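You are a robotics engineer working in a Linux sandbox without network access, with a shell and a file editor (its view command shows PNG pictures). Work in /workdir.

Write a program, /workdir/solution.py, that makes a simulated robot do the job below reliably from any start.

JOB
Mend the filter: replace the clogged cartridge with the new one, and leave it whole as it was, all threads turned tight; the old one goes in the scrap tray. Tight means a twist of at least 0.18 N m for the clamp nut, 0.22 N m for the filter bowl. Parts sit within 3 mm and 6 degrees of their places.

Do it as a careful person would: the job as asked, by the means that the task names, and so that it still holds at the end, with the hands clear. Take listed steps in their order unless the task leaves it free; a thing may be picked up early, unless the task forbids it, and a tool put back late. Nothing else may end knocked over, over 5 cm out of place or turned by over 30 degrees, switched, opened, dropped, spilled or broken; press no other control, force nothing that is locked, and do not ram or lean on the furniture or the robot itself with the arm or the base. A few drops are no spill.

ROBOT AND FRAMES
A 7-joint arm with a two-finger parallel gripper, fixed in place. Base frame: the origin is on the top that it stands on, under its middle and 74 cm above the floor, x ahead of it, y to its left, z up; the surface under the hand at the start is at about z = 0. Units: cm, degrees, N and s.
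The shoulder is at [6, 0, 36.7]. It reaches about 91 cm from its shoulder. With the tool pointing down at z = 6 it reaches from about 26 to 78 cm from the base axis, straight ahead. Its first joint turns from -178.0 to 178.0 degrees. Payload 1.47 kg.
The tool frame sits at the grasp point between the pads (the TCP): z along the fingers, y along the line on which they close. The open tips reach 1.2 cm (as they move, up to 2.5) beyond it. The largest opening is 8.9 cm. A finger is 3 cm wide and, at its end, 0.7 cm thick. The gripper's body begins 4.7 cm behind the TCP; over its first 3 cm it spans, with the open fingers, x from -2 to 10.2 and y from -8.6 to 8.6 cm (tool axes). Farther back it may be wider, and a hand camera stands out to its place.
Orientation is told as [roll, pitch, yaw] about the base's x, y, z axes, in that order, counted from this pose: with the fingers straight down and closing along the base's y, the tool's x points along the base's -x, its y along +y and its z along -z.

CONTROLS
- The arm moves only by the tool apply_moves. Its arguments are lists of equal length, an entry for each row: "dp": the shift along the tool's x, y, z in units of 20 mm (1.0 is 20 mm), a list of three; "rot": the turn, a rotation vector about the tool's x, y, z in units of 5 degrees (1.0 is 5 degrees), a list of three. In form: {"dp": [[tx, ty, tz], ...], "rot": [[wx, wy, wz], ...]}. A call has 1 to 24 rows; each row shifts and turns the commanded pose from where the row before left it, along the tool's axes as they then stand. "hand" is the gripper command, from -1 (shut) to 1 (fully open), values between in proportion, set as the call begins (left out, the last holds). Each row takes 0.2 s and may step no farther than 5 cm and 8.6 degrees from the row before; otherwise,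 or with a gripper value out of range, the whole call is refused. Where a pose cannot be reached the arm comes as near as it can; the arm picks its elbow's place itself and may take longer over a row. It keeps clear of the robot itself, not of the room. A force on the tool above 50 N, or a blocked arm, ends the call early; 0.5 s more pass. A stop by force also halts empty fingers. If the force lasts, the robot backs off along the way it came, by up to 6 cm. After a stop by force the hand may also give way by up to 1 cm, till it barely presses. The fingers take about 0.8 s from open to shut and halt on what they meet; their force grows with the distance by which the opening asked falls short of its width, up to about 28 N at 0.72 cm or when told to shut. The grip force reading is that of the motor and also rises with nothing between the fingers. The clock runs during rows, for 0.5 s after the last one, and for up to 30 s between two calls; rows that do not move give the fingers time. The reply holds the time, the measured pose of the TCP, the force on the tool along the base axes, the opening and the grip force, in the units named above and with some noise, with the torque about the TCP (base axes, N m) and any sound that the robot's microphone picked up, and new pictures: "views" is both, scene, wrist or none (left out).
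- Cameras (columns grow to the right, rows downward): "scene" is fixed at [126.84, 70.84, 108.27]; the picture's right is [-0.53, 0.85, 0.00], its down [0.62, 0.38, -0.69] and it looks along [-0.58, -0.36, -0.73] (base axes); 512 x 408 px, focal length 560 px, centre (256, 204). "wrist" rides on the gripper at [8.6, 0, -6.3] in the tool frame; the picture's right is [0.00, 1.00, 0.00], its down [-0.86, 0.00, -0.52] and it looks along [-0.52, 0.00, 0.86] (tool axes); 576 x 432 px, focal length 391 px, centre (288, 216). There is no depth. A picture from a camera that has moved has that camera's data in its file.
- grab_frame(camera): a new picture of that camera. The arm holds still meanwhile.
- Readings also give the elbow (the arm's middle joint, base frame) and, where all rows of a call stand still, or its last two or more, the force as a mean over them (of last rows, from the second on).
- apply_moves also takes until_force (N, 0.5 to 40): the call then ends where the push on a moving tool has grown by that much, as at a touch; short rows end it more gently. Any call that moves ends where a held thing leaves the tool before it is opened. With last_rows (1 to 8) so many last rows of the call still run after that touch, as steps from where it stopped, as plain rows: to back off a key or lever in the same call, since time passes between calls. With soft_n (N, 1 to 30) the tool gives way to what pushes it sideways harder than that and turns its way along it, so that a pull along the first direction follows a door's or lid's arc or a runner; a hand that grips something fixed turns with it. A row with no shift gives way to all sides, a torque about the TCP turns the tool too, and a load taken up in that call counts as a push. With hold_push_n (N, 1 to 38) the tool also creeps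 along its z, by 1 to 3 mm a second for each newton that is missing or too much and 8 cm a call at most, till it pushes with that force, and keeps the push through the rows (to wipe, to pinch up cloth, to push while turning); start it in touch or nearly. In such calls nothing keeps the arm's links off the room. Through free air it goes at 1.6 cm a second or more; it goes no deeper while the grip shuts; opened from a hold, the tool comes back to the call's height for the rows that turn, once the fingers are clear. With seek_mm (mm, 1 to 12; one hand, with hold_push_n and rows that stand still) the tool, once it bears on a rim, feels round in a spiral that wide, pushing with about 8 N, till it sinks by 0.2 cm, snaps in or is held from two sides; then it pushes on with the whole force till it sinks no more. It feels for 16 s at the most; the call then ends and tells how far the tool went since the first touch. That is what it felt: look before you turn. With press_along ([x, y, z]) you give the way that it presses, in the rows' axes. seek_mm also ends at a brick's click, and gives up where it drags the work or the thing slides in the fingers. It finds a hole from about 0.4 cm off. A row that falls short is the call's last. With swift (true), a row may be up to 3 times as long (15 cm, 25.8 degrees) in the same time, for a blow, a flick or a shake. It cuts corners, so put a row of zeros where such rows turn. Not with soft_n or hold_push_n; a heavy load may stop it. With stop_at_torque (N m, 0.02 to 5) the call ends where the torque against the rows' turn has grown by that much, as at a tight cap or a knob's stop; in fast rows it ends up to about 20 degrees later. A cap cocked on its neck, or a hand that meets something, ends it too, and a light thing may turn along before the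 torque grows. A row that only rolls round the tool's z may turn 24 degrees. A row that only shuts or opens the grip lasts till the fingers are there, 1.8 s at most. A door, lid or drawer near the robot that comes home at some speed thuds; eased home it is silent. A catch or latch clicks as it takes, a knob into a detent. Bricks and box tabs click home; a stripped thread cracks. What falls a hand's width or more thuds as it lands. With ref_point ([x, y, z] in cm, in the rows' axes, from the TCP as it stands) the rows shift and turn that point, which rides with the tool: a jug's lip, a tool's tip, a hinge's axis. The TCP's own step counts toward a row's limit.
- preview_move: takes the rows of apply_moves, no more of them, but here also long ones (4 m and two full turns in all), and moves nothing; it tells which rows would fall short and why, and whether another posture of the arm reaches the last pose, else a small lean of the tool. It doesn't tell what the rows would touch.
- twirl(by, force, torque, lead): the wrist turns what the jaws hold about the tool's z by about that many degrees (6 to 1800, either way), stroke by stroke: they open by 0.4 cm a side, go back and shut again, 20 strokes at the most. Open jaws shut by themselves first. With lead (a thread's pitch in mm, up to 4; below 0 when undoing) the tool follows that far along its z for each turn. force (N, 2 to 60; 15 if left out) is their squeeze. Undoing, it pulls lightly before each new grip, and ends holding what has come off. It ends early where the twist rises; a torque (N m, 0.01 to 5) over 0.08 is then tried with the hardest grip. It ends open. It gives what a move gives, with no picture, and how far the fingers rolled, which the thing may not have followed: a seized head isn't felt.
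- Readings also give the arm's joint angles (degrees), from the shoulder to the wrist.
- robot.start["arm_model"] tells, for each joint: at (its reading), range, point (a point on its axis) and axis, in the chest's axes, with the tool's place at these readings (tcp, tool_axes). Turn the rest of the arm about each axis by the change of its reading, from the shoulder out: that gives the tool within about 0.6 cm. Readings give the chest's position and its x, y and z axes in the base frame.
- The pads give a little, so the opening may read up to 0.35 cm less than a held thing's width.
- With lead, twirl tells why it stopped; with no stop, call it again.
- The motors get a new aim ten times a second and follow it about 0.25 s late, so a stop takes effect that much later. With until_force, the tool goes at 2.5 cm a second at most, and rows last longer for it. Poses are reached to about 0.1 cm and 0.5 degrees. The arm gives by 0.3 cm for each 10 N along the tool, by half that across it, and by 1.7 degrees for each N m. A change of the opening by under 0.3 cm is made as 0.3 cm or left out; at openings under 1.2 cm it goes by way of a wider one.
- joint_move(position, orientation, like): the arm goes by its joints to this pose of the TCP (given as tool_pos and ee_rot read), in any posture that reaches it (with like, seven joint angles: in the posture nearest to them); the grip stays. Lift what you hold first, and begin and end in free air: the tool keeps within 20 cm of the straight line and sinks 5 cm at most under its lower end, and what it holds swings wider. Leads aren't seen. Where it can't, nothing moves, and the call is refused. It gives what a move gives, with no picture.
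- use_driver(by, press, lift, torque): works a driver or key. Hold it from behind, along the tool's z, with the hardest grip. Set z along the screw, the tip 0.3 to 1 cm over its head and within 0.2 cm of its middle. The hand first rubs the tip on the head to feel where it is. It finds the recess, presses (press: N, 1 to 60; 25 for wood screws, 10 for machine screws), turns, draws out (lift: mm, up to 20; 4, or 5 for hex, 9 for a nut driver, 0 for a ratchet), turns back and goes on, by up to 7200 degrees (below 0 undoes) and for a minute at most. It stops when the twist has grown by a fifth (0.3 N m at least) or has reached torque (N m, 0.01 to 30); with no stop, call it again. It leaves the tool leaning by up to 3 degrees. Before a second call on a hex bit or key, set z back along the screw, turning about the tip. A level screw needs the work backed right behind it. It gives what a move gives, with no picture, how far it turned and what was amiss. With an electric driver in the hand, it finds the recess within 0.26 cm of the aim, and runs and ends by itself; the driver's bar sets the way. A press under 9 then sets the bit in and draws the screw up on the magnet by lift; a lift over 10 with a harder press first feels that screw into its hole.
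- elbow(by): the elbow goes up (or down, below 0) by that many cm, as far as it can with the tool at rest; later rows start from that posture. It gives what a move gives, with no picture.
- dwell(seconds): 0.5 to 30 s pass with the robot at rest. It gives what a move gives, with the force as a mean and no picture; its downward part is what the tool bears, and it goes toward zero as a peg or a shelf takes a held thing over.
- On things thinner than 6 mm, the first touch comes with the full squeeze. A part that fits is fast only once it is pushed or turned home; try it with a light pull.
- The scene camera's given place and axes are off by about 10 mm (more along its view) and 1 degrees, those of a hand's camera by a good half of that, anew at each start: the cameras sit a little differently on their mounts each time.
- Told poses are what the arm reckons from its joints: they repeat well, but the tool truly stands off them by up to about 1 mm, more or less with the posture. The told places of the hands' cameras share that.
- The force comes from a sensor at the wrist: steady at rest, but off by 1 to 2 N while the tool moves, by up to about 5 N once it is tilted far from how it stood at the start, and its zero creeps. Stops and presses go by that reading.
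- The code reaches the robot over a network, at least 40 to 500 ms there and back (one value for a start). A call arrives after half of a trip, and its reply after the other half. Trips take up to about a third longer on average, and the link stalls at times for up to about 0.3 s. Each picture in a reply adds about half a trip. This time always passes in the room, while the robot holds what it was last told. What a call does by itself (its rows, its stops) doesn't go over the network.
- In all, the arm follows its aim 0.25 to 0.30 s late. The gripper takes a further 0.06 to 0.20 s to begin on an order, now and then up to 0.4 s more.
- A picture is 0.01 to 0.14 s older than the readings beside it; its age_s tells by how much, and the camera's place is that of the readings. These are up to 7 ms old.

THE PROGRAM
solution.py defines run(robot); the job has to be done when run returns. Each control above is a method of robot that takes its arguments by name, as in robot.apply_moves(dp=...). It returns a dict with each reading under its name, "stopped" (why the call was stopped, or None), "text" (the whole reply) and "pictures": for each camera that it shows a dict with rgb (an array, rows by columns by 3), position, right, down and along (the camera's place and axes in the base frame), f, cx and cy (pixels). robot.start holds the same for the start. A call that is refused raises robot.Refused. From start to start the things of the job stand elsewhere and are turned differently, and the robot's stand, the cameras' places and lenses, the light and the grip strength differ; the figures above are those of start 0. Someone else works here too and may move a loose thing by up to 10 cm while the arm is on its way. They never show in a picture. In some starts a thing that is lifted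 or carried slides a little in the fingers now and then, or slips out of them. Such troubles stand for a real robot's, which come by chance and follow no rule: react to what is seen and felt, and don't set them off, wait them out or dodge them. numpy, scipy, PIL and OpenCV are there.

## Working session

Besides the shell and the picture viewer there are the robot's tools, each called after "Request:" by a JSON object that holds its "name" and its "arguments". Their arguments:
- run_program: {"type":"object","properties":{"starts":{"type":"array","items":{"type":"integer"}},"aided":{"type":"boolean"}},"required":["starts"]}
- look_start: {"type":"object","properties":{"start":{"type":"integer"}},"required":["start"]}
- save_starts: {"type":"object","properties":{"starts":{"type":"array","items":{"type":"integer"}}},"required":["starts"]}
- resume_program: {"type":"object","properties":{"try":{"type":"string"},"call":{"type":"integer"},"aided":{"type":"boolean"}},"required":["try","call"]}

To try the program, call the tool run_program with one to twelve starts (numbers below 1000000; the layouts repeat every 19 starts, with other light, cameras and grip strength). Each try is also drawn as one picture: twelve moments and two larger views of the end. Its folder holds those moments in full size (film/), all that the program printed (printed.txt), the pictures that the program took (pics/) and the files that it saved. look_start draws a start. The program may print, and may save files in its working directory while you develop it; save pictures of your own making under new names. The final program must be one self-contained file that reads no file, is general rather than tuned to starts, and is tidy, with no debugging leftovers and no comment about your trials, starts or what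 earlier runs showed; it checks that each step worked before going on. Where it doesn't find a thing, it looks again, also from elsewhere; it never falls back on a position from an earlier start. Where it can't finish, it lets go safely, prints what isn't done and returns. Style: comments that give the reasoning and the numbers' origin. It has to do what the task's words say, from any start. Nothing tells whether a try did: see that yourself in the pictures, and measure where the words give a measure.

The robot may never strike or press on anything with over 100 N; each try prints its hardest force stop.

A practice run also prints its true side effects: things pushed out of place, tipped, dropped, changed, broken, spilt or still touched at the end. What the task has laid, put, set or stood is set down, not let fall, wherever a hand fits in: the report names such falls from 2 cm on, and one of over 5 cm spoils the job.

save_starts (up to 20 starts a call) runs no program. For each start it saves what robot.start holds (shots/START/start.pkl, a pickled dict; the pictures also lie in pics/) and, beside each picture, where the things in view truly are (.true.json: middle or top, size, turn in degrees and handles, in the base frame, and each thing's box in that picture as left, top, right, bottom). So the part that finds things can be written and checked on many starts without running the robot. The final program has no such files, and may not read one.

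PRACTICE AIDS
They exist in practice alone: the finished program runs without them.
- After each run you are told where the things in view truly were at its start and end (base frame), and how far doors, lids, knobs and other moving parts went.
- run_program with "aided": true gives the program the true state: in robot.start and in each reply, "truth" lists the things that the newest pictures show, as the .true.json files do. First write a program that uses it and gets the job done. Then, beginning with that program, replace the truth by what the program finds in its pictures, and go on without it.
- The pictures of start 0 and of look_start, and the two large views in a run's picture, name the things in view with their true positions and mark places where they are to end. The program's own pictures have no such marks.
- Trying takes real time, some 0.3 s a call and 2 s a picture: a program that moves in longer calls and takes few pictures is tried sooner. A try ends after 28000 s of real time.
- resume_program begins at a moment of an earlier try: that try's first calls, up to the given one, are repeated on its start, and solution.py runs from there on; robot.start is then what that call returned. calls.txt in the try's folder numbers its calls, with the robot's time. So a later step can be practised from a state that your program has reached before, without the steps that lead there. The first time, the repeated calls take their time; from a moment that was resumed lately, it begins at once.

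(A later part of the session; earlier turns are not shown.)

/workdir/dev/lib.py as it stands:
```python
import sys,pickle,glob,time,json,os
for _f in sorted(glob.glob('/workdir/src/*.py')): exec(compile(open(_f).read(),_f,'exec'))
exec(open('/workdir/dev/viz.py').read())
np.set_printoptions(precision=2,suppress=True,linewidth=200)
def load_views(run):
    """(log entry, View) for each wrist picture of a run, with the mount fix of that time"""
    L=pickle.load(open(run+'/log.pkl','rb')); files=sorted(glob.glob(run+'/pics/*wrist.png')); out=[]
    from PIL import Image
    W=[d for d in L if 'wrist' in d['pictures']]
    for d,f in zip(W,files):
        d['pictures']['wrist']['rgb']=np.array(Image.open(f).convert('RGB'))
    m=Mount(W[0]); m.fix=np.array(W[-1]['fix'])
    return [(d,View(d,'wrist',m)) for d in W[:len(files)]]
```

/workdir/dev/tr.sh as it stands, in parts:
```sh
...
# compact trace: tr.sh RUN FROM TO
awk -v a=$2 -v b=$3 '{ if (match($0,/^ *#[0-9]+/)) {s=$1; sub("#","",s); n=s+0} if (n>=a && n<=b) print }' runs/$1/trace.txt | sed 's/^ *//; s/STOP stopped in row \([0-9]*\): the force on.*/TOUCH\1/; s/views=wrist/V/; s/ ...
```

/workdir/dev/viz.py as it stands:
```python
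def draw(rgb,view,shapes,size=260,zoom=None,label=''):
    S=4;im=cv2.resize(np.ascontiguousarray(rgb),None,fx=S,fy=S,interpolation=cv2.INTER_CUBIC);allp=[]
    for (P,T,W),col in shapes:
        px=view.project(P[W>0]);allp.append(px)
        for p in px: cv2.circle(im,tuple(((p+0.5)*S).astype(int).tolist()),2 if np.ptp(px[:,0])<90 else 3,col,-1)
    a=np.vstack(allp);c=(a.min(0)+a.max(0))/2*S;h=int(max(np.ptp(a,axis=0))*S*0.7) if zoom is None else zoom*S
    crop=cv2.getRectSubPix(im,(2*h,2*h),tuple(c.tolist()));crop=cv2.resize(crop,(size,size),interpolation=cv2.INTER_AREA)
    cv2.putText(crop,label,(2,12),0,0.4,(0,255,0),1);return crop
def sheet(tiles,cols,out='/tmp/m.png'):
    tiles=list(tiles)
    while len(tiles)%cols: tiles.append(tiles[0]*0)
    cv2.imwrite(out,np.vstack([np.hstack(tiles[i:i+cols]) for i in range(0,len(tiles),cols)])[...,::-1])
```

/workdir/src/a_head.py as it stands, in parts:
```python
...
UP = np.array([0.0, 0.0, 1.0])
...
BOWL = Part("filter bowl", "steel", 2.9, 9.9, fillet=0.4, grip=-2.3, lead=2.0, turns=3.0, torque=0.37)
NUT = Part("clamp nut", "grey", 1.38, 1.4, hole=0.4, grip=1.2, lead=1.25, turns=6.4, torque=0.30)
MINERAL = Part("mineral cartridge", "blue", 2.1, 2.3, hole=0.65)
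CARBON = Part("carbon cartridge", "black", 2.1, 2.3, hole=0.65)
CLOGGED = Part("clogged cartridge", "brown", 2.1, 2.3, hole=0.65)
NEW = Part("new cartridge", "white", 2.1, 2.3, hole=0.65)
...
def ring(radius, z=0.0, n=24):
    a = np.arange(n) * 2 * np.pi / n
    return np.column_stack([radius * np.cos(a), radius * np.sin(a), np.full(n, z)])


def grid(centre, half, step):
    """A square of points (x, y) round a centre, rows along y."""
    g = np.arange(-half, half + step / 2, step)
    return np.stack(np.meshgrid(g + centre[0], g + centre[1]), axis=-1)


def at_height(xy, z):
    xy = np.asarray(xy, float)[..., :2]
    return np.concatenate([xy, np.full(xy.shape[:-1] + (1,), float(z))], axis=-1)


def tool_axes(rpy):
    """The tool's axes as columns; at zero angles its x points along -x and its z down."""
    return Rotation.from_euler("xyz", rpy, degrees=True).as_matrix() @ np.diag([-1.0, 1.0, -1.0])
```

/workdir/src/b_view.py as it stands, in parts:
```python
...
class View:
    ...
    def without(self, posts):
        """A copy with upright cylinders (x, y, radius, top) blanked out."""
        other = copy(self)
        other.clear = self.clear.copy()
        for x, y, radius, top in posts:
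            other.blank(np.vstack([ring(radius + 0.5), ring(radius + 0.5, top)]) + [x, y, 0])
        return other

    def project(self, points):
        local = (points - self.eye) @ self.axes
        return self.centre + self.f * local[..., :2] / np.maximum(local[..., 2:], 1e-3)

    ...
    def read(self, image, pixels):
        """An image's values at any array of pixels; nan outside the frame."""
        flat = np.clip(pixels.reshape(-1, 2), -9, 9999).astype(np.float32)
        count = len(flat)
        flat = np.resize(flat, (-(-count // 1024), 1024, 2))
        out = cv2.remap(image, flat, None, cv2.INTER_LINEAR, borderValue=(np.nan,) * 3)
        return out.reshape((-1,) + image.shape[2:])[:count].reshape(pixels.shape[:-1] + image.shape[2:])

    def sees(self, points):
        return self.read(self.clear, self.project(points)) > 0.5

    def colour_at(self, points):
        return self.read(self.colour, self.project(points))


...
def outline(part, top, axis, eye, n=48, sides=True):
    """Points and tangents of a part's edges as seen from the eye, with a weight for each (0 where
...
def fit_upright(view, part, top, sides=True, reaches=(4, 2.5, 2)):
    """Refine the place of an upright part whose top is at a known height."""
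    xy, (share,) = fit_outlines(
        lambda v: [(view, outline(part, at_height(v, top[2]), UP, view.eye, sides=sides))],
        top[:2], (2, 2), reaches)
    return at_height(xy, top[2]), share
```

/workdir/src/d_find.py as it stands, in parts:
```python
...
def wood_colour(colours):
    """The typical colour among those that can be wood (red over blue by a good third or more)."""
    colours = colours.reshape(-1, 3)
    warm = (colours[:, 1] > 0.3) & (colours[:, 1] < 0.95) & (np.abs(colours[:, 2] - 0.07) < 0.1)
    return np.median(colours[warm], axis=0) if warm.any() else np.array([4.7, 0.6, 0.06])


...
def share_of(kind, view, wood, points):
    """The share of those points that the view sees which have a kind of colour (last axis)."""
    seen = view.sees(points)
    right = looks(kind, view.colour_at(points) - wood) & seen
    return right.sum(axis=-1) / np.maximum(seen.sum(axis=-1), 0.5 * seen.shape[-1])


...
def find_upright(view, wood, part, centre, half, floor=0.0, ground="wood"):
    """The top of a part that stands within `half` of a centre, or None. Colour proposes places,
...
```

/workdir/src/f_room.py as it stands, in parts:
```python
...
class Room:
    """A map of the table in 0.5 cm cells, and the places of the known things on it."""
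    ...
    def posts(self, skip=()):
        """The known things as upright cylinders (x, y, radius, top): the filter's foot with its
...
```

Request:
{"name": "run_program", "arguments": {"starts": [1,5,6,11,14,10,12,13,16,17,18,2], "aided": true}}

```text
start 1: the program ran to its end; ended at 652 s after 364 calls; force stops 0; side effects: none; picture: runs/021_start1/film.png
truly, at the start (base frame, cm): new cartridge middle [41.7, -69.3, 1.2], turned 47.0 degrees; filter bowl middle [29.5, -45.0, 8.4], turned 90.0 degrees; scrap top [36.6, -11.2, 0.4], turned 98.0 degrees; scrap tray middle [36.6, -11.2, 1.1], turned 98.0 degrees
truly, at the end (base frame, cm): new cartridge middle [29.4, -45.0, 5.6], turned -45.0 degrees; carbon cartridge middle [25.0, -56.9, 1.2], turned 137.0 degrees; mineral cartridge middle [19.4, -63.0, 1.2], turned -165.0 degrees; clamp nut middle [40.4, -54.6, 0.7], turned -150.0 degrees; filter bowl middle [39.4, -31.8, 5.0], turned 55.0 degrees; clogged cartridge middle [36.4, -11.0, 1.6], turned 177.0 degrees; scrap top [36.6, -11.2, 0.4], turned 98.0 degrees; leaflet middle [3.3, -44.2, 13.3], turned 77.0 degrees
Stopped: the carbon cartridge could not be picked up
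Not done, or not confirmed: carbon cartridge, clamp nut, filter bowl, mineral cartridge

start 5: the program ran to its end; ended at 929 s after 442 calls; force stops 0; side effects: none; picture: runs/021_start5/film.png
truly, at the start (base frame, cm): new cartridge middle [50.3, 32.9, 1.2], turned -139.0 degrees; filter bowl middle [50.0, 19.5, 8.4], turned 180.0 degrees; scrap top [31.6, 22.1, 0.4], turned 149.0 degrees; scrap tray middle [31.6, 22.1, 1.1], turned 149.0 degrees
truly, at the end (base frame, cm): filter bowl middle [50.0, 19.5, 8.4], turned -92.0 degrees; clogged cartridge middle [31.5, 22.2, 1.6], turned -164.0 degrees; scrap top [31.6, 22.1, 0.4], turned 149.0 degrees; leaflet middle [50.1, -1.8, 13.3], turned 166.0 degrees; scrap tray middle [31.6, 22.1, 1.1], turned 149.0 degrees

start 6: the program ran to its end; ended at 886 s after 412 calls; force stops 0; side effects: none; picture: runs/021_start6/film.png
truly, at the start (base frame, cm): new cartridge middle [65.1, -15.3, 1.2], turned 66.0 degrees; filter bowl middle [52.7, -10.9, 8.4], turned 135.0 degrees; scrap top [29.5, 14.6, 0.4], turned 138.0 degrees; leaflet middle [41.2, -40.2, 13.3], turned 122.0 degrees
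truly, at the end (base frame, cm): filter bowl middle [52.7, -10.9, 8.4], turned -122.0 degrees; clogged cartridge middle [29.4, 14.5, 1.6], turned 135.0 degrees; scrap top [29.5, 14.6, 0.4], turned 138.0 degrees; leaflet middle [41.2, -40.2, 13.3], turned 122.0 degrees

start 11: the program ran to its end; ended at 656 s after 316 calls; force stops 0; side effects: none; picture: runs/021_start11/film.png
truly, at the start (base frame, cm): new cartridge middle [52.0, 5.3, 1.2], turned -48.0 degrees; filter bowl middle [55.0, -9.5, 8.4], turned 0.0 degrees; scrap top [73.3, -1.5, 0.4], turned 0.0 degrees
truly, at the end (base frame, cm): new cartridge middle [55.0, -9.4, 5.6], turned -80.0 degrees; carbon cartridge middle [39.1, 6.5, 1.2], turned 67.0 degrees; mineral cartridge middle [61.1, 7.0, 1.2], turned 33.0 degrees; clamp nut middle [68.2, -16.1, 0.7], turned 82.0 degrees; filter bowl middle [39.1, -14.1, 5.0], turned -67.0 degrees; clogged cartridge middle [73.5, -1.5, 1.6], turned 10.0 degrees; scrap top [73.3, -1.5, 0.4], turned 0.0 degrees; leaflet middle [68.2, 26.0, 13.3], turned 1.0 degrees
Stopped: the carbon cartridge could not be picked up
Not done, or not confirmed: carbon cartridge, clamp nut, filter bowl, mineral cartridge

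start 14: the program ran to its end; ended at 1037 s after 414 calls; force stops 0; side effects: none; picture: runs/021_start14/film.png
truly, at the start (base frame, cm): new cartridge middle [24.0, 33.7, 1.2], turned 99.0 degrees; filter bowl middle [14.5, 40.0, 8.4], turned 90.0 degrees; scrap top [24.3, 68.5, 0.4], turned 61.0 degrees; leaflet middle [-13.1, 52.4, 13.3], turned 87.0 degrees
truly, at the end (base frame, cm): filter bowl middle [14.5, 40.0, 8.4], turned 178.0 degrees; clogged cartridge middle [23.8, 66.6, 1.6], turned 88.0 degrees; scrap top [24.3, 68.5, 0.4], turned 61.0 degrees; leaflet middle [-13.1, 52.4, 13.3], turned 87.0 degrees; scrap tray middle [24.3, 68.5, 1.1], turned 61.0 degrees

start 10: the program ran to its end; ended at 933 s after 411 calls; force stops 0; side effects: none; picture: runs/021_start10/film.png
truly, at the start (base frame, cm): new cartridge middle [62.2, 34.7, 1.2], turned 7.0 degrees; filter bowl middle [50.0, 24.5, 8.4], turned 180.0 degrees; scrap top [31.5, 16.8, 0.4], turned -166.0 degrees; scrap tray middle [31.5, 16.8, 1.1], turned -166.0 degrees; leaflet middle [43.0, -9.5, 13.3], turned -165.0 degrees
truly, at the end (base frame, cm): filter bowl middle [50.0, 24.5, 8.4], turned -90.0 degrees; clogged cartridge middle [31.5, 16.7, 1.6], turned -176.0 degrees; scrap top [31.5, 16.8, 0.4], turned -166.0 degrees; scrap tray middle [31.5, 16.8, 1.1], turned -166.0 degrees; leaflet middle [43.0, -9.5, 13.3], turned -165.0 degrees

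start 12: the program ran to its end; ended at 908 s after 434 calls; force stops 0; side effects: none; picture: runs/021_start12/film.png
truly, at the start (base frame, cm): new cartridge middle [43.5, 58.2, 1.2], turned 56.0 degrees; filter bowl middle [25.1, 52.7, 8.4], turned -135.0 degrees; scrap top [6.9, 45.2, 0.4], turned -102.0 degrees; leaflet middle [46.9, 25.7, 13.3], turned -125.0 degrees
truly, at the end (base frame, cm): filter bowl middle [25.1, 52.7, 8.4], turned -48.0 degrees; clogged cartridge middle [7.1, 45.2, 1.6], turned -102.0 degrees; scrap top [6.9, 45.2, 0.4], turned -102.0 degrees; scrap tray middle [6.9, 45.2, 1.1], turned -102.0 degrees; leaflet middle [46.9, 25.7, 13.3], turned -125.0 degrees
Trying again: the carbon cartridge slipped out of the fingers

start 13: the program ran to its end; ended at 304 s after 146 calls; force stops 0; side effects: none; picture: runs/021_start13/film.png
truly, at the start (base frame, cm): new cartridge middle [72.4, 40.5, 1.2], turned -79.0 degrees; filter bowl middle [55.0, 29.5, 8.4], turned 180.0 degrees; scrap top [37.2, 36.4, 0.4], turned -143.0 degrees; scrap tray middle [37.2, 36.4, 1.1], turned -143.0 degrees
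truly, at the end (base frame, cm): new cartridge middle [66.9, 21.5, 1.2], turned -91.0 degrees; carbon cartridge middle [55.0, 29.5, 7.8], turned 180.0 degrees; mineral cartridge middle [55.0, 29.5, 10.1], turned 180.0 degrees; clamp nut middle [55.0, 29.5, 12.0], turned 180.0 degrees; filter bowl middle [24.5, 41.1, 5.0], turned 160.0 degrees; clogged cartridge middle [55.0, 29.5, 5.6], turned 180.0 degrees; scrap top [37.2, 36.4, 0.4], turned -143.0 degrees; scrap tray middle [37.2, 36.4, 1.1], turned -143.0 degrees
Trying again: the filter bowl met no ground at the height expected
Trying again: the filter bowl met no ground at the height expected
Trying again: the filter bowl met no ground at the height expected
Trying again: the filter bowl met no ground at the height expected
Trying again: the filter bowl met no ground at the height expected
Trying again: the filter bowl met no ground at the height expected
Trying again: the filter bowl met no ground at the height expected
Stopped: the filter bowl could not be put in its place
Not done, or not confirmed: clogged cartridge, filter bowl, new cartridge

start 16: the program ran to its end; ended at 1011 s after 420 calls; force stops 0; side effects: none; picture: runs/021_start16/film.png
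truly, at the start (base frame, cm): new cartridge middle [63.1, 11.5, 1.2], turned -119.0 degrees; filter bowl middle [50.0, 19.5, 8.4], turned 180.0 degrees; scrap top [31.4, 20.6, 0.4], turned 168.0 degrees; scrap tray middle [31.4, 20.6, 1.1], turned 168.0 degrees; leaflet middle [53.2, -8.0, 13.3], turned -168.0 degrees
truly, at the end (base frame, cm): filter bowl middle [50.0, 19.5, 8.4], turned -94.0 degrees; clogged cartridge middle [31.5, 20.7, 1.6], turned 150.0 degrees; scrap top [31.4, 20.6, 0.4], turned 168.0 degrees; leaflet middle [53.2, -8.0, 13.3], turned -168.0 degrees; scrap tray middle [31.4, 20.6, 1.1], turned 168.0 degrees

start 17: the program ran to its end; ended at 1093 s after 438 calls; force stops 0; side effects: none; picture: runs/021_start17/film.png
truly, at the start (base frame, cm): new cartridge middle [52.6, 12.4, 1.2], turned 50.0 degrees; filter bowl middle [45.0, 24.5, 8.4], turned 180.0 degrees; scrap top [25.6, 32.6, 0.4], turned -176.0 degrees; leaflet middle [46.0, -9.5, 13.3], turned 177.0 degrees
truly, at the end (base frame, cm): filter bowl middle [45.0, 24.5, 8.4], turned -92.0 degrees; clogged cartridge middle [25.5, 32.5, 1.6], turned -153.0 degrees; scrap top [25.6, 32.6, 0.4], turned -176.0 degrees; scrap tray middle [25.6, 32.6, 1.1], turned -176.0 degrees; leaflet middle [46.0, -9.5, 13.3], turned 177.0 degrees

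start 18: the program ran to its end; ended at 988 s after 429 calls; force stops 0; side effects: none; picture: runs/021_start18/film.png
truly, at the start (base frame, cm): new cartridge middle [64.2, 40.3, 1.2], turned -175.0 degrees; filter bowl middle [45.0, 29.5, 8.4], turned 180.0 degrees; scrap top [9.9, 30.0, 0.4], turned 154.0 degrees; scrap tray middle [9.9, 30.0, 1.1], turned 154.0 degrees
truly, at the end (base frame, cm): filter bowl middle [45.0, 29.5, 8.4], turned -93.0 degrees; clogged cartridge middle [9.9, 30.0, 1.6], turned -120.0 degrees; scrap top [9.9, 30.0, 0.4], turned 154.0 degrees; leaflet middle [53.3, 2.9, 13.3], turned -168.0 degrees

start 2: the program ran to its end; ended at 902 s after 404 calls; force stops 0; side effects: none; picture: runs/021_start2/film.png
truly, at the start (base frame, cm): new cartridge middle [-0.4, -23.7, 1.2], turned -162.0 degrees; filter bowl middle [35.0, -29.5, 8.4], turned 0.0 degrees; scrap top [70.5, -26.3, 0.4], turned -1.0 degrees; leaflet middle [47.2, 3.0, 13.3], turned -16.0 degrees
truly, at the end (base frame, cm): filter bowl middle [35.0, -29.5, 8.4], turned 85.0 degrees; clogged cartridge middle [70.0, -26.1, 1.6], turned -21.0 degrees; scrap top [70.5, -26.3, 0.4], turned -1.0 degrees; leaflet middle [47.2, 3.0, 13.3], turned -16.0 degrees
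```

```bash
cd /workdir && n=$(grep -n ">pick  carbon" runs/021_start1/trace.txt | head -1 | cut -d: -f1); sed -n "$n,+32p" runs/021_start1/trace.txt | sed 's/^ *//' | cut -c1-130; echo; n=$(grep -n ">pick  carbon" runs/021_start11/trace.txt | head -1 | cut -d: -f1); sed -n "$n,+26p" runs/021_start11/trace.txt | sed 's/^ *//' | cut -c1-130
```

```text
>pick  carbon
#294 3 hand=0.60 t541 p[29.47 -45.01 18.05] r[-0.20 -0.10] J7 42 w7.13 g0 F[-0.20 -0.10 -0.10] M-0.01  
>locate  carbon
#295 9  t544 p[20.46 -54.62 17.29] r[0.10 0.10] J7 12 w7.13 g0 F[0.10 -0.30 0.30] M-0.02  
#296 1 views=wrist t544 p[20.48 -54.58 17.30] r[0.10 0.10] J7 12 w7.13 g0 F[0.00 0.00 0.10] M-0.01  
T carbon c[20.50 -54.50 1.20] tilt 0 z[0.00 2.30] inhand [-0.11 -0.02 14.95]
=find_upright(carbon) [20.51 -54.51 2.30]
>bowl_stayed  P([20.51 -54.51 2.75] 30 0) [..38]
>close_in  carbon P([20.51 -54.51 2.75] 30 0)
#297 6  t547 p[20.46 -54.53 17.33] r[0.30 -0.10] J7 13 w7.13 g0 F[0.10 0.20 0.10] M-0.01  
#298 5  t548 p[20.60 -54.55 7.27] r[-0.10 0.00] J7 7 w7.13 g0 F[0.20 0.20 0.30] M-0.01  
#299 1 views=wrist t549 p[20.61 -54.49 7.24] r[-0.10 0.00] J7 7 w7.13 g0 F[-0.30 0.00 0.20] M-0.01  
=find_upright(carbon) None
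>locate  carbon
#300 9  t552 p[20.38 -54.55 17.32] r[-0.10 -0.20] J7 12 w7.13 g0 F[-0.10 -0.30 0.20] M-0.01  
#301 1 views=wrist t552 p[20.40 -54.54 17.30] r[-0.10 -0.10] J7 12 w7.13 g0 F[0.00 -0.10 0.20] M0.00  
=find_upright(carbon) None
>search  carbon
#302 10  t556 p[29.57 -44.97 37.02] r[0.20 0.00] J7 -3 w7.13 g0 F[0.00 0.20 0.00] M-0.01  
#303 1 views=wrist t556 p[29.53 -45.01 37.00] r[0.20 -0.10] J7 -3 w7.13 g0 F[-0.10 0.00 0.10] M-0.02  
T new c[29.40 -45.00 5.60] tilt 0 z[4.40 6.70] inhand [-0.02 0.01 30.25]
=find_upright(carbon) None
#304 18  t561 p[29.45 -44.99 37.02] r[-0.30 -0.10] J7 116 w7.13 g0 F[-0.20 -0.20 0.10] M0.00  
#305 1 views=wrist t562 p[29.43 -45.01 37.01] r[-0.30 -0.10] J7 116 w7.13 g0 F[-0.20 0.00 0.20] M0.00  
T new c[29.40 -45.00 5.60] tilt 0 z[4.40 6.70] inhand [0.08 0.17 30.26]
=find_upright(carbon) [25.08 -56.96 2.30]
#306 10  t565 p[25.06 -56.88 17.25] r[0.00 -0.40] J7 30 w7.13 g0 F[-0.20 -0.10 0.30] M0.00  
#307 1 views=wrist t566 p[25.07 -56.85 17.23] r[-0.10 -0.40] J7 31 w7.13 g0 F[-0.10 -0.10 0.10] M0.00  
T carbon c[25.00 -56.90 1.20] tilt 0 z[0.00 2.30] inhand [0.18 0.07 14.88]
=find_upright(carbon) [25.02 -56.92 2.30]
>bowl_stayed  P([25.02 -56.92 2.75] 45 0) [..38]
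>close_in  carbon P([25.02 -56.92 2.75] 45 0)
#308 1  t567 p[25.02 -56.91 17.23] r[0.10 0.10] J7 31 w7.13 g0 F[-0.20 0.00 0.10] M0.00  

>pick  carbon
#264 3 hand=0.60 t571 p[54.98 -9.35 17.96] r[-0.20 0.00] J7 -16 w7.09 g0 F[-0.20 0.10 -0.80] M0.01  
>locate  carbon
#265 12  t574 p[39.09 6.57 17.25] r[0.10 0.00] J7 -77 w7.09 g0 F[-0.40 0.20 -0.90] M0.02  
#266 1 views=wrist t575 p[39.13 6.55 17.25] r[0.10 0.00] J7 -77 w7.09 g0 F[-0.30 0.30 -0.70] M0.01  
T carbon c[39.10 6.50 1.20] tilt 0 z[0.00 2.30] inhand [-0.05 -0.05 14.90]
=find_upright(carbon) [39.02 6.57 2.30]
>bowl_stayed  P([39.02 6.57 2.75] -75 0) [..38]
>close_in  carbon P([39.02 6.57 2.75] -75 0)
#267 1  t577 p[39.03 6.61 17.23] r[0.10 0.00] J7 -77 w7.09 g0 F[-0.10 0.00 -0.70] M0.01  
#268 4  t579 p[38.92 6.53 7.31] r[-0.30 -0.10] J7 -69 w7.09 g0 F[0.10 0.00 -0.90] M0.00  
#269 1 views=wrist t580 p[38.90 6.52 7.30] r[-0.20 -0.10] J7 -69 w7.09 g0 F[0.00 -0.20 -0.70] M0.00  
T carbon c[39.10 6.50 1.20] tilt 0 z[0.00 2.30] inhand [0.00 0.22 4.95]
=find_upright(carbon) None
>locate  carbon
#270 4  t582 p[39.05 6.58 17.35] r[0.00 0.00] J7 -77 w7.09 g0 F[-0.20 0.30 -1.00] M0.00  
#271 1 views=wrist t583 p[39.06 6.57 17.35] r[-0.10 -0.10] J7 -77 w7.09 g0 F[-0.40 0.20 -1.10] M0.00  
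T carbon c[39.10 6.50 1.20] tilt 0 z[0.00 2.30] inhand [-0.04 0.07 15.00]
=find_upright(carbon) [39.00 6.55 2.30]
>bowl_stayed  P([39.00 6.55 2.75] -75 0) [..38]
>close_in  carbon P([39.00 6.55 2.75] -75 0)
#272 1  t584 p[39.06 6.56 17.35] r[-0.10 -0.10] J7 -77 w7.09 g0 F[-0.40 0.20 -1.00] M0.00  
#273 5  t586 p[39.06 6.55 7.24] r[0.30 0.10] J7 -68 w7.09 g0 F[-0.10 0.00 -1.10] M0.01  
#274 1 views=wrist t587 p[38.97 6.57 7.24] r[0.40 0.10] J7 -68 w7.09 g0 F[0.10 -0.10 -1.00] M0.00  
T carbon c[39.10 6.50 1.20] tilt 0 z[0.00 2.30] inhand [-0.07 0.10 4.89]
=find_upright(carbon) None
>locate  carbon
```

```bash
cd /workdir && n=$(grep -n ">take_off  bowl" runs/021_start13/trace.txt | head -1 | cut -d: -f1); sed -n "$n,+95p" runs/021_start13/trace.txt | sed 's/^ *//; s/STOP stopped in row/STOP/' | grep -v "^>shut\|hand=" | cut -c1-150; echo; n=$(grep -n "slipped" runs/021_start12/trace.txt | head -1 | cut -d: -f1); sed -n "$((n-12)),+30p" runs/021_start12/trace.txt | sed 's/^ *//' | cut -c1-190
```

```text
>take_off  bowl
>bowl_stayed  P([54.99 29.42 8.10] 0 0) [..38]
#49 14  t86 p[54.90 29.30 18.03] r[0.00 0.30] J7 0 w8.76 g0 F[0.20 0.00 -0.20] M0.01  
#50 1 views=wrist t87 p[54.89 29.34 18.01] r[-0.20 0.20] J7 0 w8.76 g0 F[-0.10 -0.10 0.00] M0.00  
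T filter c[55.00 29.50 8.40] tilt 0 z[3.40 13.30] inhand [0.16 -0.06 4.66]
#51 1  t88 p[55.00 29.40 16.98] r[0.30 -0.30] J7 1 w8.76 g0 F[-0.10 0.10 -0.10] M0.01  
#52 1  t89 p[54.98 29.51 16.98] r[-0.20 0.20] J7 0 w8.76 g0 F[0.20 -0.20 -0.60] M-0.01  
#53 1  t90 p[55.05 29.43 17.11] r[-0.20 0.30] J7 0 w8.76 g0 F[0.10 0.10 -0.20] M0.00  
#54 7 until_force=5 t93 p[54.91 29.33 10.94] r[0.30 -0.10] J7 1 w8.76 g0 F[0.30 0.00 -0.10] M0.01  
#55 1  t94 p[55.05 29.41 11.07] r[-0.20 0.00] J7 0 w8.76 g0 F[0.20 0.10 0.20] M0.01  
#56 1  t94 p[54.99 29.41 10.92] r[0.30 -0.10] J7 1 w8.76 g0 F[0.00 0.10 0.00] M0.00  
#57 1  t95 p[54.99 29.44 11.03] r[-0.20 0.00] J7 0 w8.76 g0 F[-0.10 0.10 0.00] M0.01  
>unscrew  bowl
#58 twirl by=-150 force=40 lead=-2.00 t114 p[55.05 29.47 11.11] r[-0.30 0.10] J7 -130 w7.15 g0 F[-0.20 0.20 0.10] M0.00  fingers rolled: -150.0
#60 19  t120 p[55.05 29.44 11.09] r[0.30 0.20] J7 112 w7.47 g0 F[0.10 0.10 -0.30] M-0.01  
#61 1  t120 p[55.01 29.49 11.03] r[-0.10 -0.10] J7 112 w7.47 g0 F[-0.10 0.00 -0.30] M0.00  
#62 1  t121 p[54.96 29.31 10.99] r[-0.10 -0.10] J7 112 w7.47 g0 F[-0.30 0.10 -0.20] M-0.01  
#63 1  t122 p[55.02 29.48 10.97] r[-0.10 -0.10] J7 112 w7.47 g0 F[0.10 0.30 0.00] M0.01  
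#65 17 stop_at_torque=0.37 t129 p[55.04 29.45 11.12] r[-0.10 -0.20] J7 -108 w5.80 g27 F[0.20 0.60 -0.20] M0.05  
#66 10 until_force=9 t131 p[55.04 29.45 11.12] r[-0.10 -0.20] J7 -108 w5.80 g28 F[-0.90 -0.10 -0.10] M0.04 STOP 5: the force on the tool changed by as
#68 17  t137 p[54.97 29.54 10.97] r[0.00 0.40] J7 113 w7.41 g0 F[-0.20 0.20 -0.30] M0.00  
#69 1  t138 p[55.04 29.44 11.24] r[0.20 0.00] J7 112 w7.41 g0 F[-0.30 0.20 -0.10] M-0.01  
#70 1  t139 p[54.95 29.36 11.12] r[-0.20 -0.30] J7 112 w7.41 g0 F[-0.30 0.10 -0.20] M0.01  
#71 1  t140 p[54.98 29.37 11.15] r[0.20 0.00] J7 113 w7.41 g0 F[-0.10 0.40 -0.10] M0.01  
#73 17 stop_at_torque=0.37 t145 p[54.94 29.50 11.28] r[0.10 0.10] J7 -108 w5.80 g28 F[-1.50 1.20 0.30] M0.04  
#74 10 until_force=9 t147 p[54.94 29.50 11.28] r[0.10 0.00] J7 -108 w5.80 g28 F[-0.70 1.10 0.00] M0.00 STOP 7: the force on the tool changed by as muc
#76 17  t153 p[54.95 29.47 11.27] r[0.00 0.10] J7 113 w7.43 g0 F[-0.20 -0.10 -0.20] M0.00  
#77 1  t154 p[55.02 29.34 11.31] r[0.00 0.10] J7 113 w7.43 g0 F[0.00 0.30 -0.10] M0.00  
#78 1  t154 p[54.99 29.44 11.29] r[0.00 0.10] J7 113 w7.43 g0 F[-0.10 0.10 -0.10] M-0.01  
#80 17 stop_at_torque=0.37 t160 p[55.03 29.47 11.45] r[-0.10 0.10] J7 -108 w5.80 g28 F[-0.40 -0.30 0.30] M0.01  
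#81 10 until_force=9 t162 p[55.03 29.47 11.45] r[-0.10 0.10] J7 -108 w5.80 g28 F[0.00 0.00 -0.40] M0.04 STOP 6: the force on the tool changed by as mu
#83 17  t167 p[54.99 29.48 11.45] r[-0.20 -0.40] J7 113 w7.41 g0 F[-0.10 0.20 0.10] M0.00  
#84 1  t168 p[55.04 29.43 11.47] r[0.00 0.30] J7 113 w7.41 g0 F[-0.30 0.20 -0.10] M0.01  
#85 1  t169 p[54.93 29.34 11.35] r[0.20 -0.10] J7 113 w7.41 g0 F[0.00 0.30 0.00] M0.00  
#86 1  t170 p[55.00 29.50 11.49] r[0.20 -0.10] J7 113 w7.41 g0 F[-0.20 0.00 0.00] M-0.01  
#88 17 stop_at_torque=0.37 t176 p[54.98 29.50 11.63] r[-0.10 -0.20] J7 -108 w5.80 g28 F[0.10 0.10 -0.90] M-0.01  
#89 10 until_force=9 t178 p[54.98 29.46 12.53] r[0.00 -0.20] J7 -108 w5.80 g27 F[-0.30 0.20 -1.10] M-0.01  
#90 1 views=wrist t179 p[54.98 29.46 12.52] r[0.00 -0.20] J7 -108 w5.80 g27 F[-0.40 0.20 -0.90] M-0.01  
T filter c[55.00 29.50 9.90] tilt 0 z[5.00 14.90] inhand [-0.01 0.04 -2.33]
=find_in_hand(H(bowl [0.06 0.00 -2.24] 0.0)) [H(bowl [-0.08 -0.00 -1.03] -2.3) 0.67]
>lift_clear 
#91 13  t182 p[55.00 29.43 24.58] r[0.00 -0.20] J7 -113 w5.80 g27 F[-0.10 0.40 -0.90] M-0.01  
#92 1 views=wrist t183 p[54.98 29.44 24.62] r[0.00 -0.20] J7 -113 w5.80 g27 F[-0.30 0.20 -0.80] M0.00  
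T carbon c[55.00 29.50 7.80] tilt 0 z[6.70 9.00] inhand [0.06 0.06 15.67]
T mineral c[55.00 29.50 10.10] tilt 0 z[9.00 11.30] inhand [0.05 0.06 13.37]
T clamp c[55.00 29.50 12.00] tilt 0 z[11.30 12.70] inhand [0.05 0.06 11.92]
T filter c[55.00 29.50 22.00] tilt 0 z[17.10 27.00] inhand [-0.00 0.06 -2.33]
T clogged c[55.00 29.50 5.60] tilt 0 z[4.40 6.70] inhand [0.07 0.06 17.87]
=find_in_hand(H(bowl [-0.08 -0.00 -1.03] 0.0)) [H(bowl [-0.07 -0.00 -1.16] 0.2) 0.39]
>park 
>bowl_stayed  P([19.53 39.58 8.87] 0 0) [..38]
#93 14  t188 p[19.41 39.47 13.49] r[-0.20 0.20] J7 10 w5.80 g28 F[-0.30 0.50 -0.40] M0.00  
#94 1 views=wrist t189 p[19.45 39.46 13.49] r[-0.20 0.20] J7 10 w5.80 g27 F[0.00 0.20 -0.60] M0.00  
T filter c[19.40 39.50 10.90] tilt 0 z[5.90 15.90] inhand [0.03 -0.07 -2.36]
=find_in_hand(H(bowl [-0.08 -0.00 -1.03] 0.0)) [H(bowl [-0.08 -0.00 -1.15] -0.0) 0.36]
>set_down  [19.50 39.50 9.90] 0.00
#95 2  t191 p[19.54 39.58 11.81] r[0.20 -0.10] J7 13 w5.80 g28 F[-0.20 0.10 -0.60] M0.00  
#96 5 until_force=5 t193 p[19.59 39.62 9.36] r[0.20 -0.10] J7 17 w5.80 g27 F[-0.10 0.20 -0.60] M0.00  
#97 11 until_force=5 t196 p[19.48 39.51 8.04] r[-0.60 -0.10] J7 17 w5.80 g27 F[-0.20 0.20 -1.00] M0.01  
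#98 5  t197 p[19.51 39.50 12.89] r[0.10 0.00] J7 12 w5.80 g28 F[-0.40 0.40 -1.10] M-0.01  
!! set_down Mishap('the filter bowl met no ground at the height expected')
!! park Mishap('the filter bowl met no ground at the height expected')
>recover  bowl 13.30
>park 
>bowl_stayed  P([61.05 40.56 8.87] -15 0) [..38]
#99 15  t201 p[61.00 40.63 13.53] r[0.20 0.50] J7 -8 w5.80 g27 F[0.30 0.50 -0.50] M-0.01  
#100 1 views=wrist t202 p[61.01 40.61 13.58] r[0.10 0.40] J7 -8 w5.80 g28 F[-0.10 0.20 -0.70] M0.00  
T filter c[61.00 40.70 11.00] tilt 0 z[6.00 15.90] inhand [0.08 -0.06 -2.37]
=find_in_hand(H(bowl [-0.08 -0.00 -1.03] 0.0)) [H(bowl [-0.14 0.00 -1.20] -1.4) 0.43]
>set_down  [61.00 40.50 9.90] -15.00
#101 2  t204 p[61.09 40.62 11.79] r[-0.10 0.00] J7 -8 w5.80 g28 F[-0.10 0.20 -0.50] M0.00  
#102 5 until_force=5 t206 p[61.08 40.54 9.40] r[-0.10 0.00] J7 -8 w5.80 g28 F[-0.20 -0.10 -0.80] M0.00  
#103 12 until_force=5 t209 p[61.04 40.52 8.06] r[0.40 -0.30] J7 -7 w5.80 g28 F[-0.20 0.20 -0.70] M0.00  
#104 5  t211 p[61.05 40.53 12.87] r[-0.10 0.10] J7 -8 w5.80 g28 F[-0.30 0.10 -1.00] M-0.01  
!! set_down Mishap('the filter bowl met no ground at the height expected')
!! park Mishap('the filter bowl met no ground at the height expected')
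!! recover Mishap('the filter bowl met no ground at the height expected')
>recover  bowl 13.30
>park 
>bowl_stayed  P([15.02 41.58 8.87] 0 0) [..38]
#105 17  t215 p[15.08 41.55 13.44] r[-0.10 0.00] J7 11 w5.80 g28 F[0.00 0.20 -0.80] M-0.01  
#106 1 views=wrist t216 p[15.09 41.60 13.46] r[-0.10 0.00] J7 11 w5.80 g28 F[-0.20 0.40 -0.60] M0.00  
T filter c[15.10 41.60 10.80] tilt 0 z[5.90 15.80] inhand [0.00 0.01 -2.29]

#279 4 until_force=5 t514 p[29.64 66.00 2.78] r[-0.20 0.00] J7 39 w7.08 g0 F[-0.40 0.20 0.00] M0.00  
#280 1  t515 p[29.57 65.85 2.73] r[0.30 -0.10] J7 39 w7.08 g0 F[-0.10 -0.40 -0.40] M0.00  
#281 1  t516 p[29.65 65.93 2.75] r[-0.20 0.00] J7 39 w7.08 g0 F[0.00 0.30 -0.40] M0.00  
#282 1 views=wrist t517 p[29.65 65.92 2.72] r[-0.20 0.00] J7 39 w7.08 g0 F[-0.60 -0.10 -0.40] M0.00  
T carbon c[29.60 66.00 1.20] tilt 0 z[0.00 2.30] inhand [0.01 -0.09 0.37]
>shut_on  carbon [29.63 65.90 2.30]
#283 3 hand=-1.00 t519 p[29.65 65.92 2.72] r[-0.20 0.00] J7 39 w4.20 g27 F[-0.50 0.00 -0.30] M0.00  
#284 4  t520 p[29.62 65.93 5.72] r[0.20 -0.10] J7 40 w4.20 g27 F[-0.40 -0.20 -0.30] M-0.01  
>slide_on  9.00
>bowl_stayed  P([25.12 52.60 8.10] -15 0) [..38]
>line_up  13.45 -15.00
#285 11  t522 p[28.39 62.15 17.74] r[-0.20 0.10] J7 31 w0.00 g16 F[-0.20 -0.10 -0.70] M0.00 STOP stopped in row 6: the held thing left the tool; the commanded pose is  
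!! line_up Mishap('the carbon cartridge slipped out of the fingers')
!! slide_on Mishap('the carbon cartridge slipped out of the fingers')
>recover  carbon 9.00
#286 3 hand=0.60 t524 p[28.40 62.16 17.75] r[-0.30 0.10] J7 31 w7.03 g0 F[-0.30 0.00 -0.40] M-0.01  
#287 2  t525 p[28.37 62.14 19.67] r[0.20 -0.10] J7 30 w7.03 g0 F[-0.20 -0.20 -0.50] M-0.01  
>pick  carbon
#288 3 hand=0.60 t526 p[28.38 62.17 19.69] r[0.20 -0.10] J7 30 w7.03 g0 F[-0.30 0.00 -0.40] M0.00  
>locate  carbon
#289 3  t527 p[28.40 62.22 17.36] r[-0.20 0.20] J7 14 w7.03 g0 F[0.20 0.10 -0.10] M-0.01  
#290 1 views=wrist t528 p[28.40 62.18 17.33] r[-0.20 0.20] J7 14 w7.03 g0 F[-0.10 -0.10 -0.40] M0.00  
T carbon c[28.10 63.00 1.20] tilt 0 z[0.00 2.30] inhand [0.62 -0.51 14.98]
=find_upright(carbon) [28.15 62.98 2.30]
>bowl_stayed  P([28.15 62.98 2.75] 0 0) [..38]
>close_in  carbon P([28.15 62.98 2.75] 0 0)
#291 1  t529 p[28.15 62.91 17.33] r[0.20 -0.20] J7 14 w7.03 g0 F[0.30 -0.20 0.00] M-0.01  
#292 5  t531 p[28.13 63.11 7.32] r[-0.20 0.20] J7 15 w7.03 g0 F[0.00 0.30 0.00] M0.00  
#293 1 views=wrist t532 p[28.15 63.08 7.25] r[-0.20 0.20] J7 15 w7.03 g0 F[-0.10 0.30 -0.30] M0.00  
T carbon c[28.10 63.00 1.20] tilt 0 z[0.00 2.30] inhand [-0.11 -0.00 4.90]
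=find_upright(carbon) [28.18 62.96 2.30]
```

```bash
cd /workdir && cat > /tmp/a.py <<'E'
exec(open('/workdir/dev/lib.py').read())
tiles=[]
for run,ns,f,tops,tray in (('021_start11',(269,),(55,-9.4),{BOWL:[39.1,-14.1,9.9],MINERAL:[61.1,7,2.3],NUT:[68.2,-16.1,1.4]},((73.3,-1.5),0)),('021_start1',(299,301),(29.5,-45),{BOWL:[39.4,-31.8,9.9],MINERAL:[19.4,-63,2.3],NUT:[40.4,-54.6,1.4]},((36.6,-11.2),1.7)),('021_start13',(90,92,94),(55,29.5),{},None)):
    LV=load_views('runs/'+run)
    wood=wood_colour(np.array([v.colour_at(at_height(grid(f,14,1),0)) for o,v in LV[2:7]]))
    room=Room(np.array(f,float));room.tops={k:np.array(v,float) for k,v in tops.items()};room.tray=tray and (np.array(tray[0]),tray[1])
    for o,v in LV:
        if o['n'] in ns:
            im=o['pictures']['wrist']['rgb'].copy()
            if tray:
                w=v.without(room.posts([CARBON]));im[w.clear<0.5]=im[w.clear<0.5]*[0.5,0.5,1]
                t=[t for t in o['truth'] if 'carbon' in t['name']][0];top=at_height(t['centre'],2.3)
                print(run,o['n'],top,find_upright(v,wood,CARBON,top,7),find_upright(w,wood,CARBON,top,7),fit_upright(v,CARBON,top),share_of('black',v,wood,top+ring(1.4)),np.nanmedian(v.colour_at(top+ring(1.4))-wood,axis=0),share_of('wood',w,wood,at_height(top,0)+ring(3.6)))
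            else:
                for z,c in ((-2.3,(0,255,0)),(-1.05,(255,0,0))):
                    P,T,W=outline(BOWL,v.tool+v.tool_axes@[0,0,z],UP,v.eye)
                    for p in v.project(P[W>0]): cv2.circle(im,tuple(p.astype(int).tolist()),1,c,-1)
            tiles.append(cv2.resize(im,None,fx=0.75,fy=0.75,interpolation=cv2.INTER_AREA))
sheet(tiles,3)
E
python /tmp/a.py
```

```text
021_start11 269 [39.1  6.5  2.3] None None (array([39.02,  6.54,  2.3 ]), np.float64(0.9655172413793104)) 0.4166666666666667 [-0.44 -0.56 -0.07] 0.7916666666666666
021_start1 299 [ 25.  -56.9   2.3] None None (array([ 25.01, -56.96,   2.3 ]), np.float64(0.9875)) 0.0 [-0.07 -0.56 -0.07] 0.625
021_start1 301 [ 25.  -56.9   2.3] None None (array([ 25.  , -56.97,   2.3 ]), np.float64(1.0)) 0.041666666666666664 [-0.37 -0.55 -0.07] 1.0
```

View /tmp/m.png

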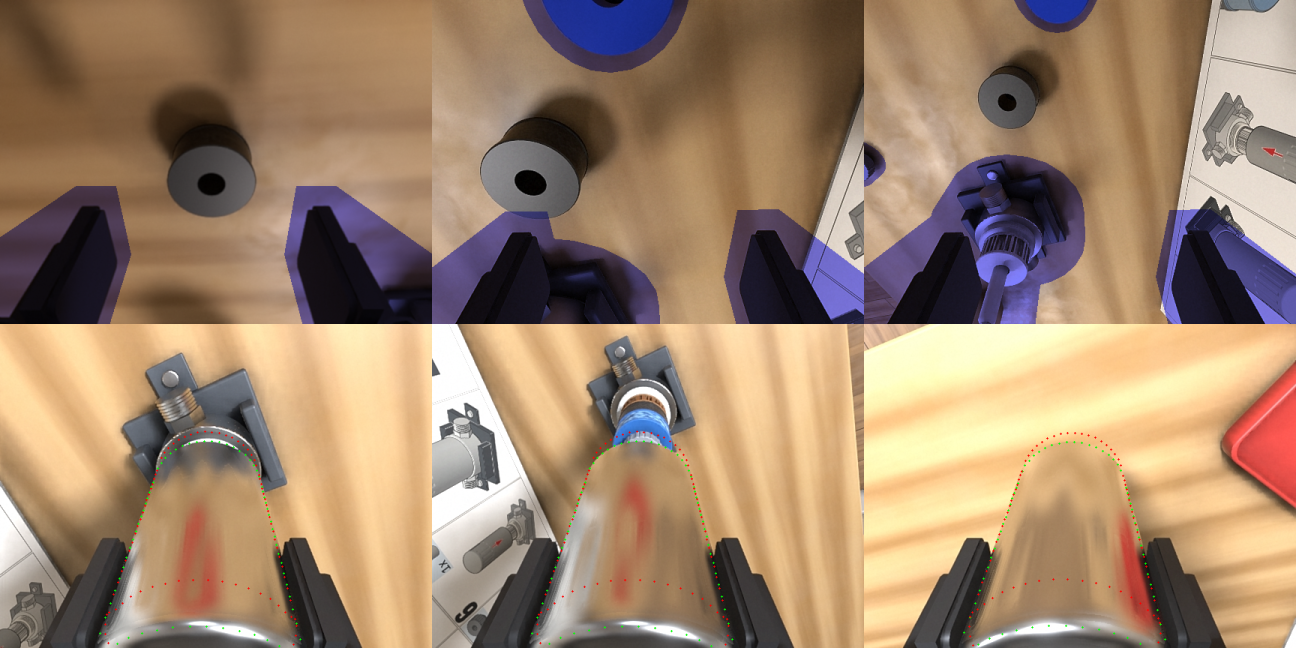

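```bash
cd /workdir && cat > dev/t_colour.py <<'E'
exec(open('dev/lib.py').read())
from collections import defaultdict
PARTS={p.name:p for p in (BOWL,NUT,MINERAL,CARBON,NEW,CLOGGED)}
D=defaultdict(list)
for run in sum((sorted(glob.glob('runs/%s_*'%k)) for k in sys.argv[1:]),[]):
    LV=load_views(run);T={}
    for o,v in LV[:12]:
        for t in o['truth']: T.setdefault(t['name'],t)
    f=np.array(T['filter bowl']['centre'][:2])
    wood=wood_colour(np.array([v.colour_at(at_height(grid(f,14,1),0)) for o,v in LV[2:7]]))
    for o,v in LV[2:]:
        if o['hold']: continue
        for t in o['truth']:
            p=PARTS.get(t['name'])
            if not p or t['tilt']>3: continue
            top=at_height(t['centre'],t['foot_top_z'][1])
            if v.eye[2]<top[2]+6 or not v.sees(top+ring(p.radius)).all(): continue
            if t['foot_top_z'][0]>1 and any(u['name'] in PARTS and u is not t and np.linalg.norm(np.array(u['centre'][:2])-f)<1 and u['foot_top_z'][1]>top[2] for u in o['truth']): continue
            if fit_upright(v,p,top,sides=False)[1]<0.7: continue
            face=np.nanmedian(v.colour_at(top+ring(0.7*p.radius))-wood,axis=0)
            a=np.arctan2(*(v.eye-top)[1::-1])+np.linspace(-0.8,0.8,9)
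            side=top+np.column_stack([p.radius*np.cos(a),p.radius*np.sin(a),np.full(9,-p.height/2)])
            obl=np.linalg.norm((v.eye-top)[:2])/(v.eye-top)[2]
            s=np.nanmedian(v.colour_at(side)-wood,axis=0) if obl>0.45 else np.full(3,np.nan)
            gr=np.nanmedian(v.colour_at(at_height(top,0)+ring(p.radius+2.5))-wood,axis=0)
            D[p.name].append((*face,*s,face[0]-gr[0]))
pickle.dump(D,open('/tmp/col.pkl','wb'))
for k,v in D.items():
    v=np.array(v);print(k,len(v));print(np.nanpercentile(v,[0,3,50,97,100],axis=0))
E
time python dev/t_colour.py 019 021 2>&1 | grep -v Warn
```

```text
filter bowl 326
[[-0.63 -0.56 -0.07 -0.89 -0.21 -0.04 -0.38]
 [-0.54 -0.54 -0.06 -0.76 -0.15 -0.03 -0.27]
 [-0.31 -0.36 -0.05 -0.37  0.   -0.   -0.02]
 [ 0.35 -0.28 -0.04 -0.17  0.12  0.03  0.49]
 [ 0.69 -0.26 -0.03 -0.06  0.14  0.04  0.92]]
new cartridge 311
[[-0.03 -0.54 -0.06 -1.17 -0.5  -0.06  0.11]
 [ 0.14 -0.53 -0.06 -1.   -0.49 -0.06  0.24]
 [ 0.53 -0.51 -0.05 -0.27 -0.41 -0.05  0.6 ]
 [ 0.69 -0.45 -0.05  0.21 -0.16 -0.02  1.46]
 [ 0.84 -0.43 -0.04  0.35 -0.14  0.    1.51]]
clamp nut 280
[[-0.61 -0.61 -0.06 -1.23 -0.75 -0.09 -0.53]
 [-0.45 -0.6  -0.06 -1.06 -0.64 -0.08 -0.24]
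 [ 0.08 -0.58 -0.06 -0.55 -0.37 -0.05  0.12]
 [ 0.33 -0.53 -0.05 -0.07 -0.13 -0.02  0.73]
 [ 0.41 -0.5  -0.05  0.15 -0.09 -0.01  1.31]]
mineral cartridge 194
[[-0.66 -1.69 -0.09 -0.97 -1.09 -0.07 -0.59]
 [-0.51 -1.67 -0.07 -0.9  -1.09 -0.06 -0.35]
 [-0.26 -1.62  0.01 -0.35 -0.96 -0.04 -0.15]
 [ 0.09 -1.21  0.02 -0.   -0.7  -0.02  0.28]
 [ 0.58 -0.83  0.04  0.07 -0.61 -0.01  0.64]]
carbon cartridge 244
[[-1.35 -0.59 -0.08 -1.82 -0.38 -0.07 -1.24]
 [-1.24 -0.57 -0.08 -1.73 -0.35 -0.06 -1.07]
 [-0.9  -0.53 -0.07 -1.1  -0.19 -0.04 -0.59]
 [-0.29 -0.46 -0.06 -0.85  0.04 -0.01 -0.02]
 [-0.14 -0.41 -0.05 -0.73  0.05  0.    0.33]]
clogged cartridge 104
[[-0.51  0.02 -0.04 -2.02  0.05 -0.41  0.06]
 [-0.19  0.03 -0.03 -1.93  0.07 -0.4   0.14]
 [-0.09  0.14 -0.01 -1.24  0.31 -0.11  0.41]
 [ 0.06  0.19 -0.   -0.48  0.64 -0.04  0.55]
 [ 0.13  0.22  0.   -0.34  0.71 -0.04  0.55]]
real	1m7.406s
user	1m4.954s
sys	0m1.604s
```

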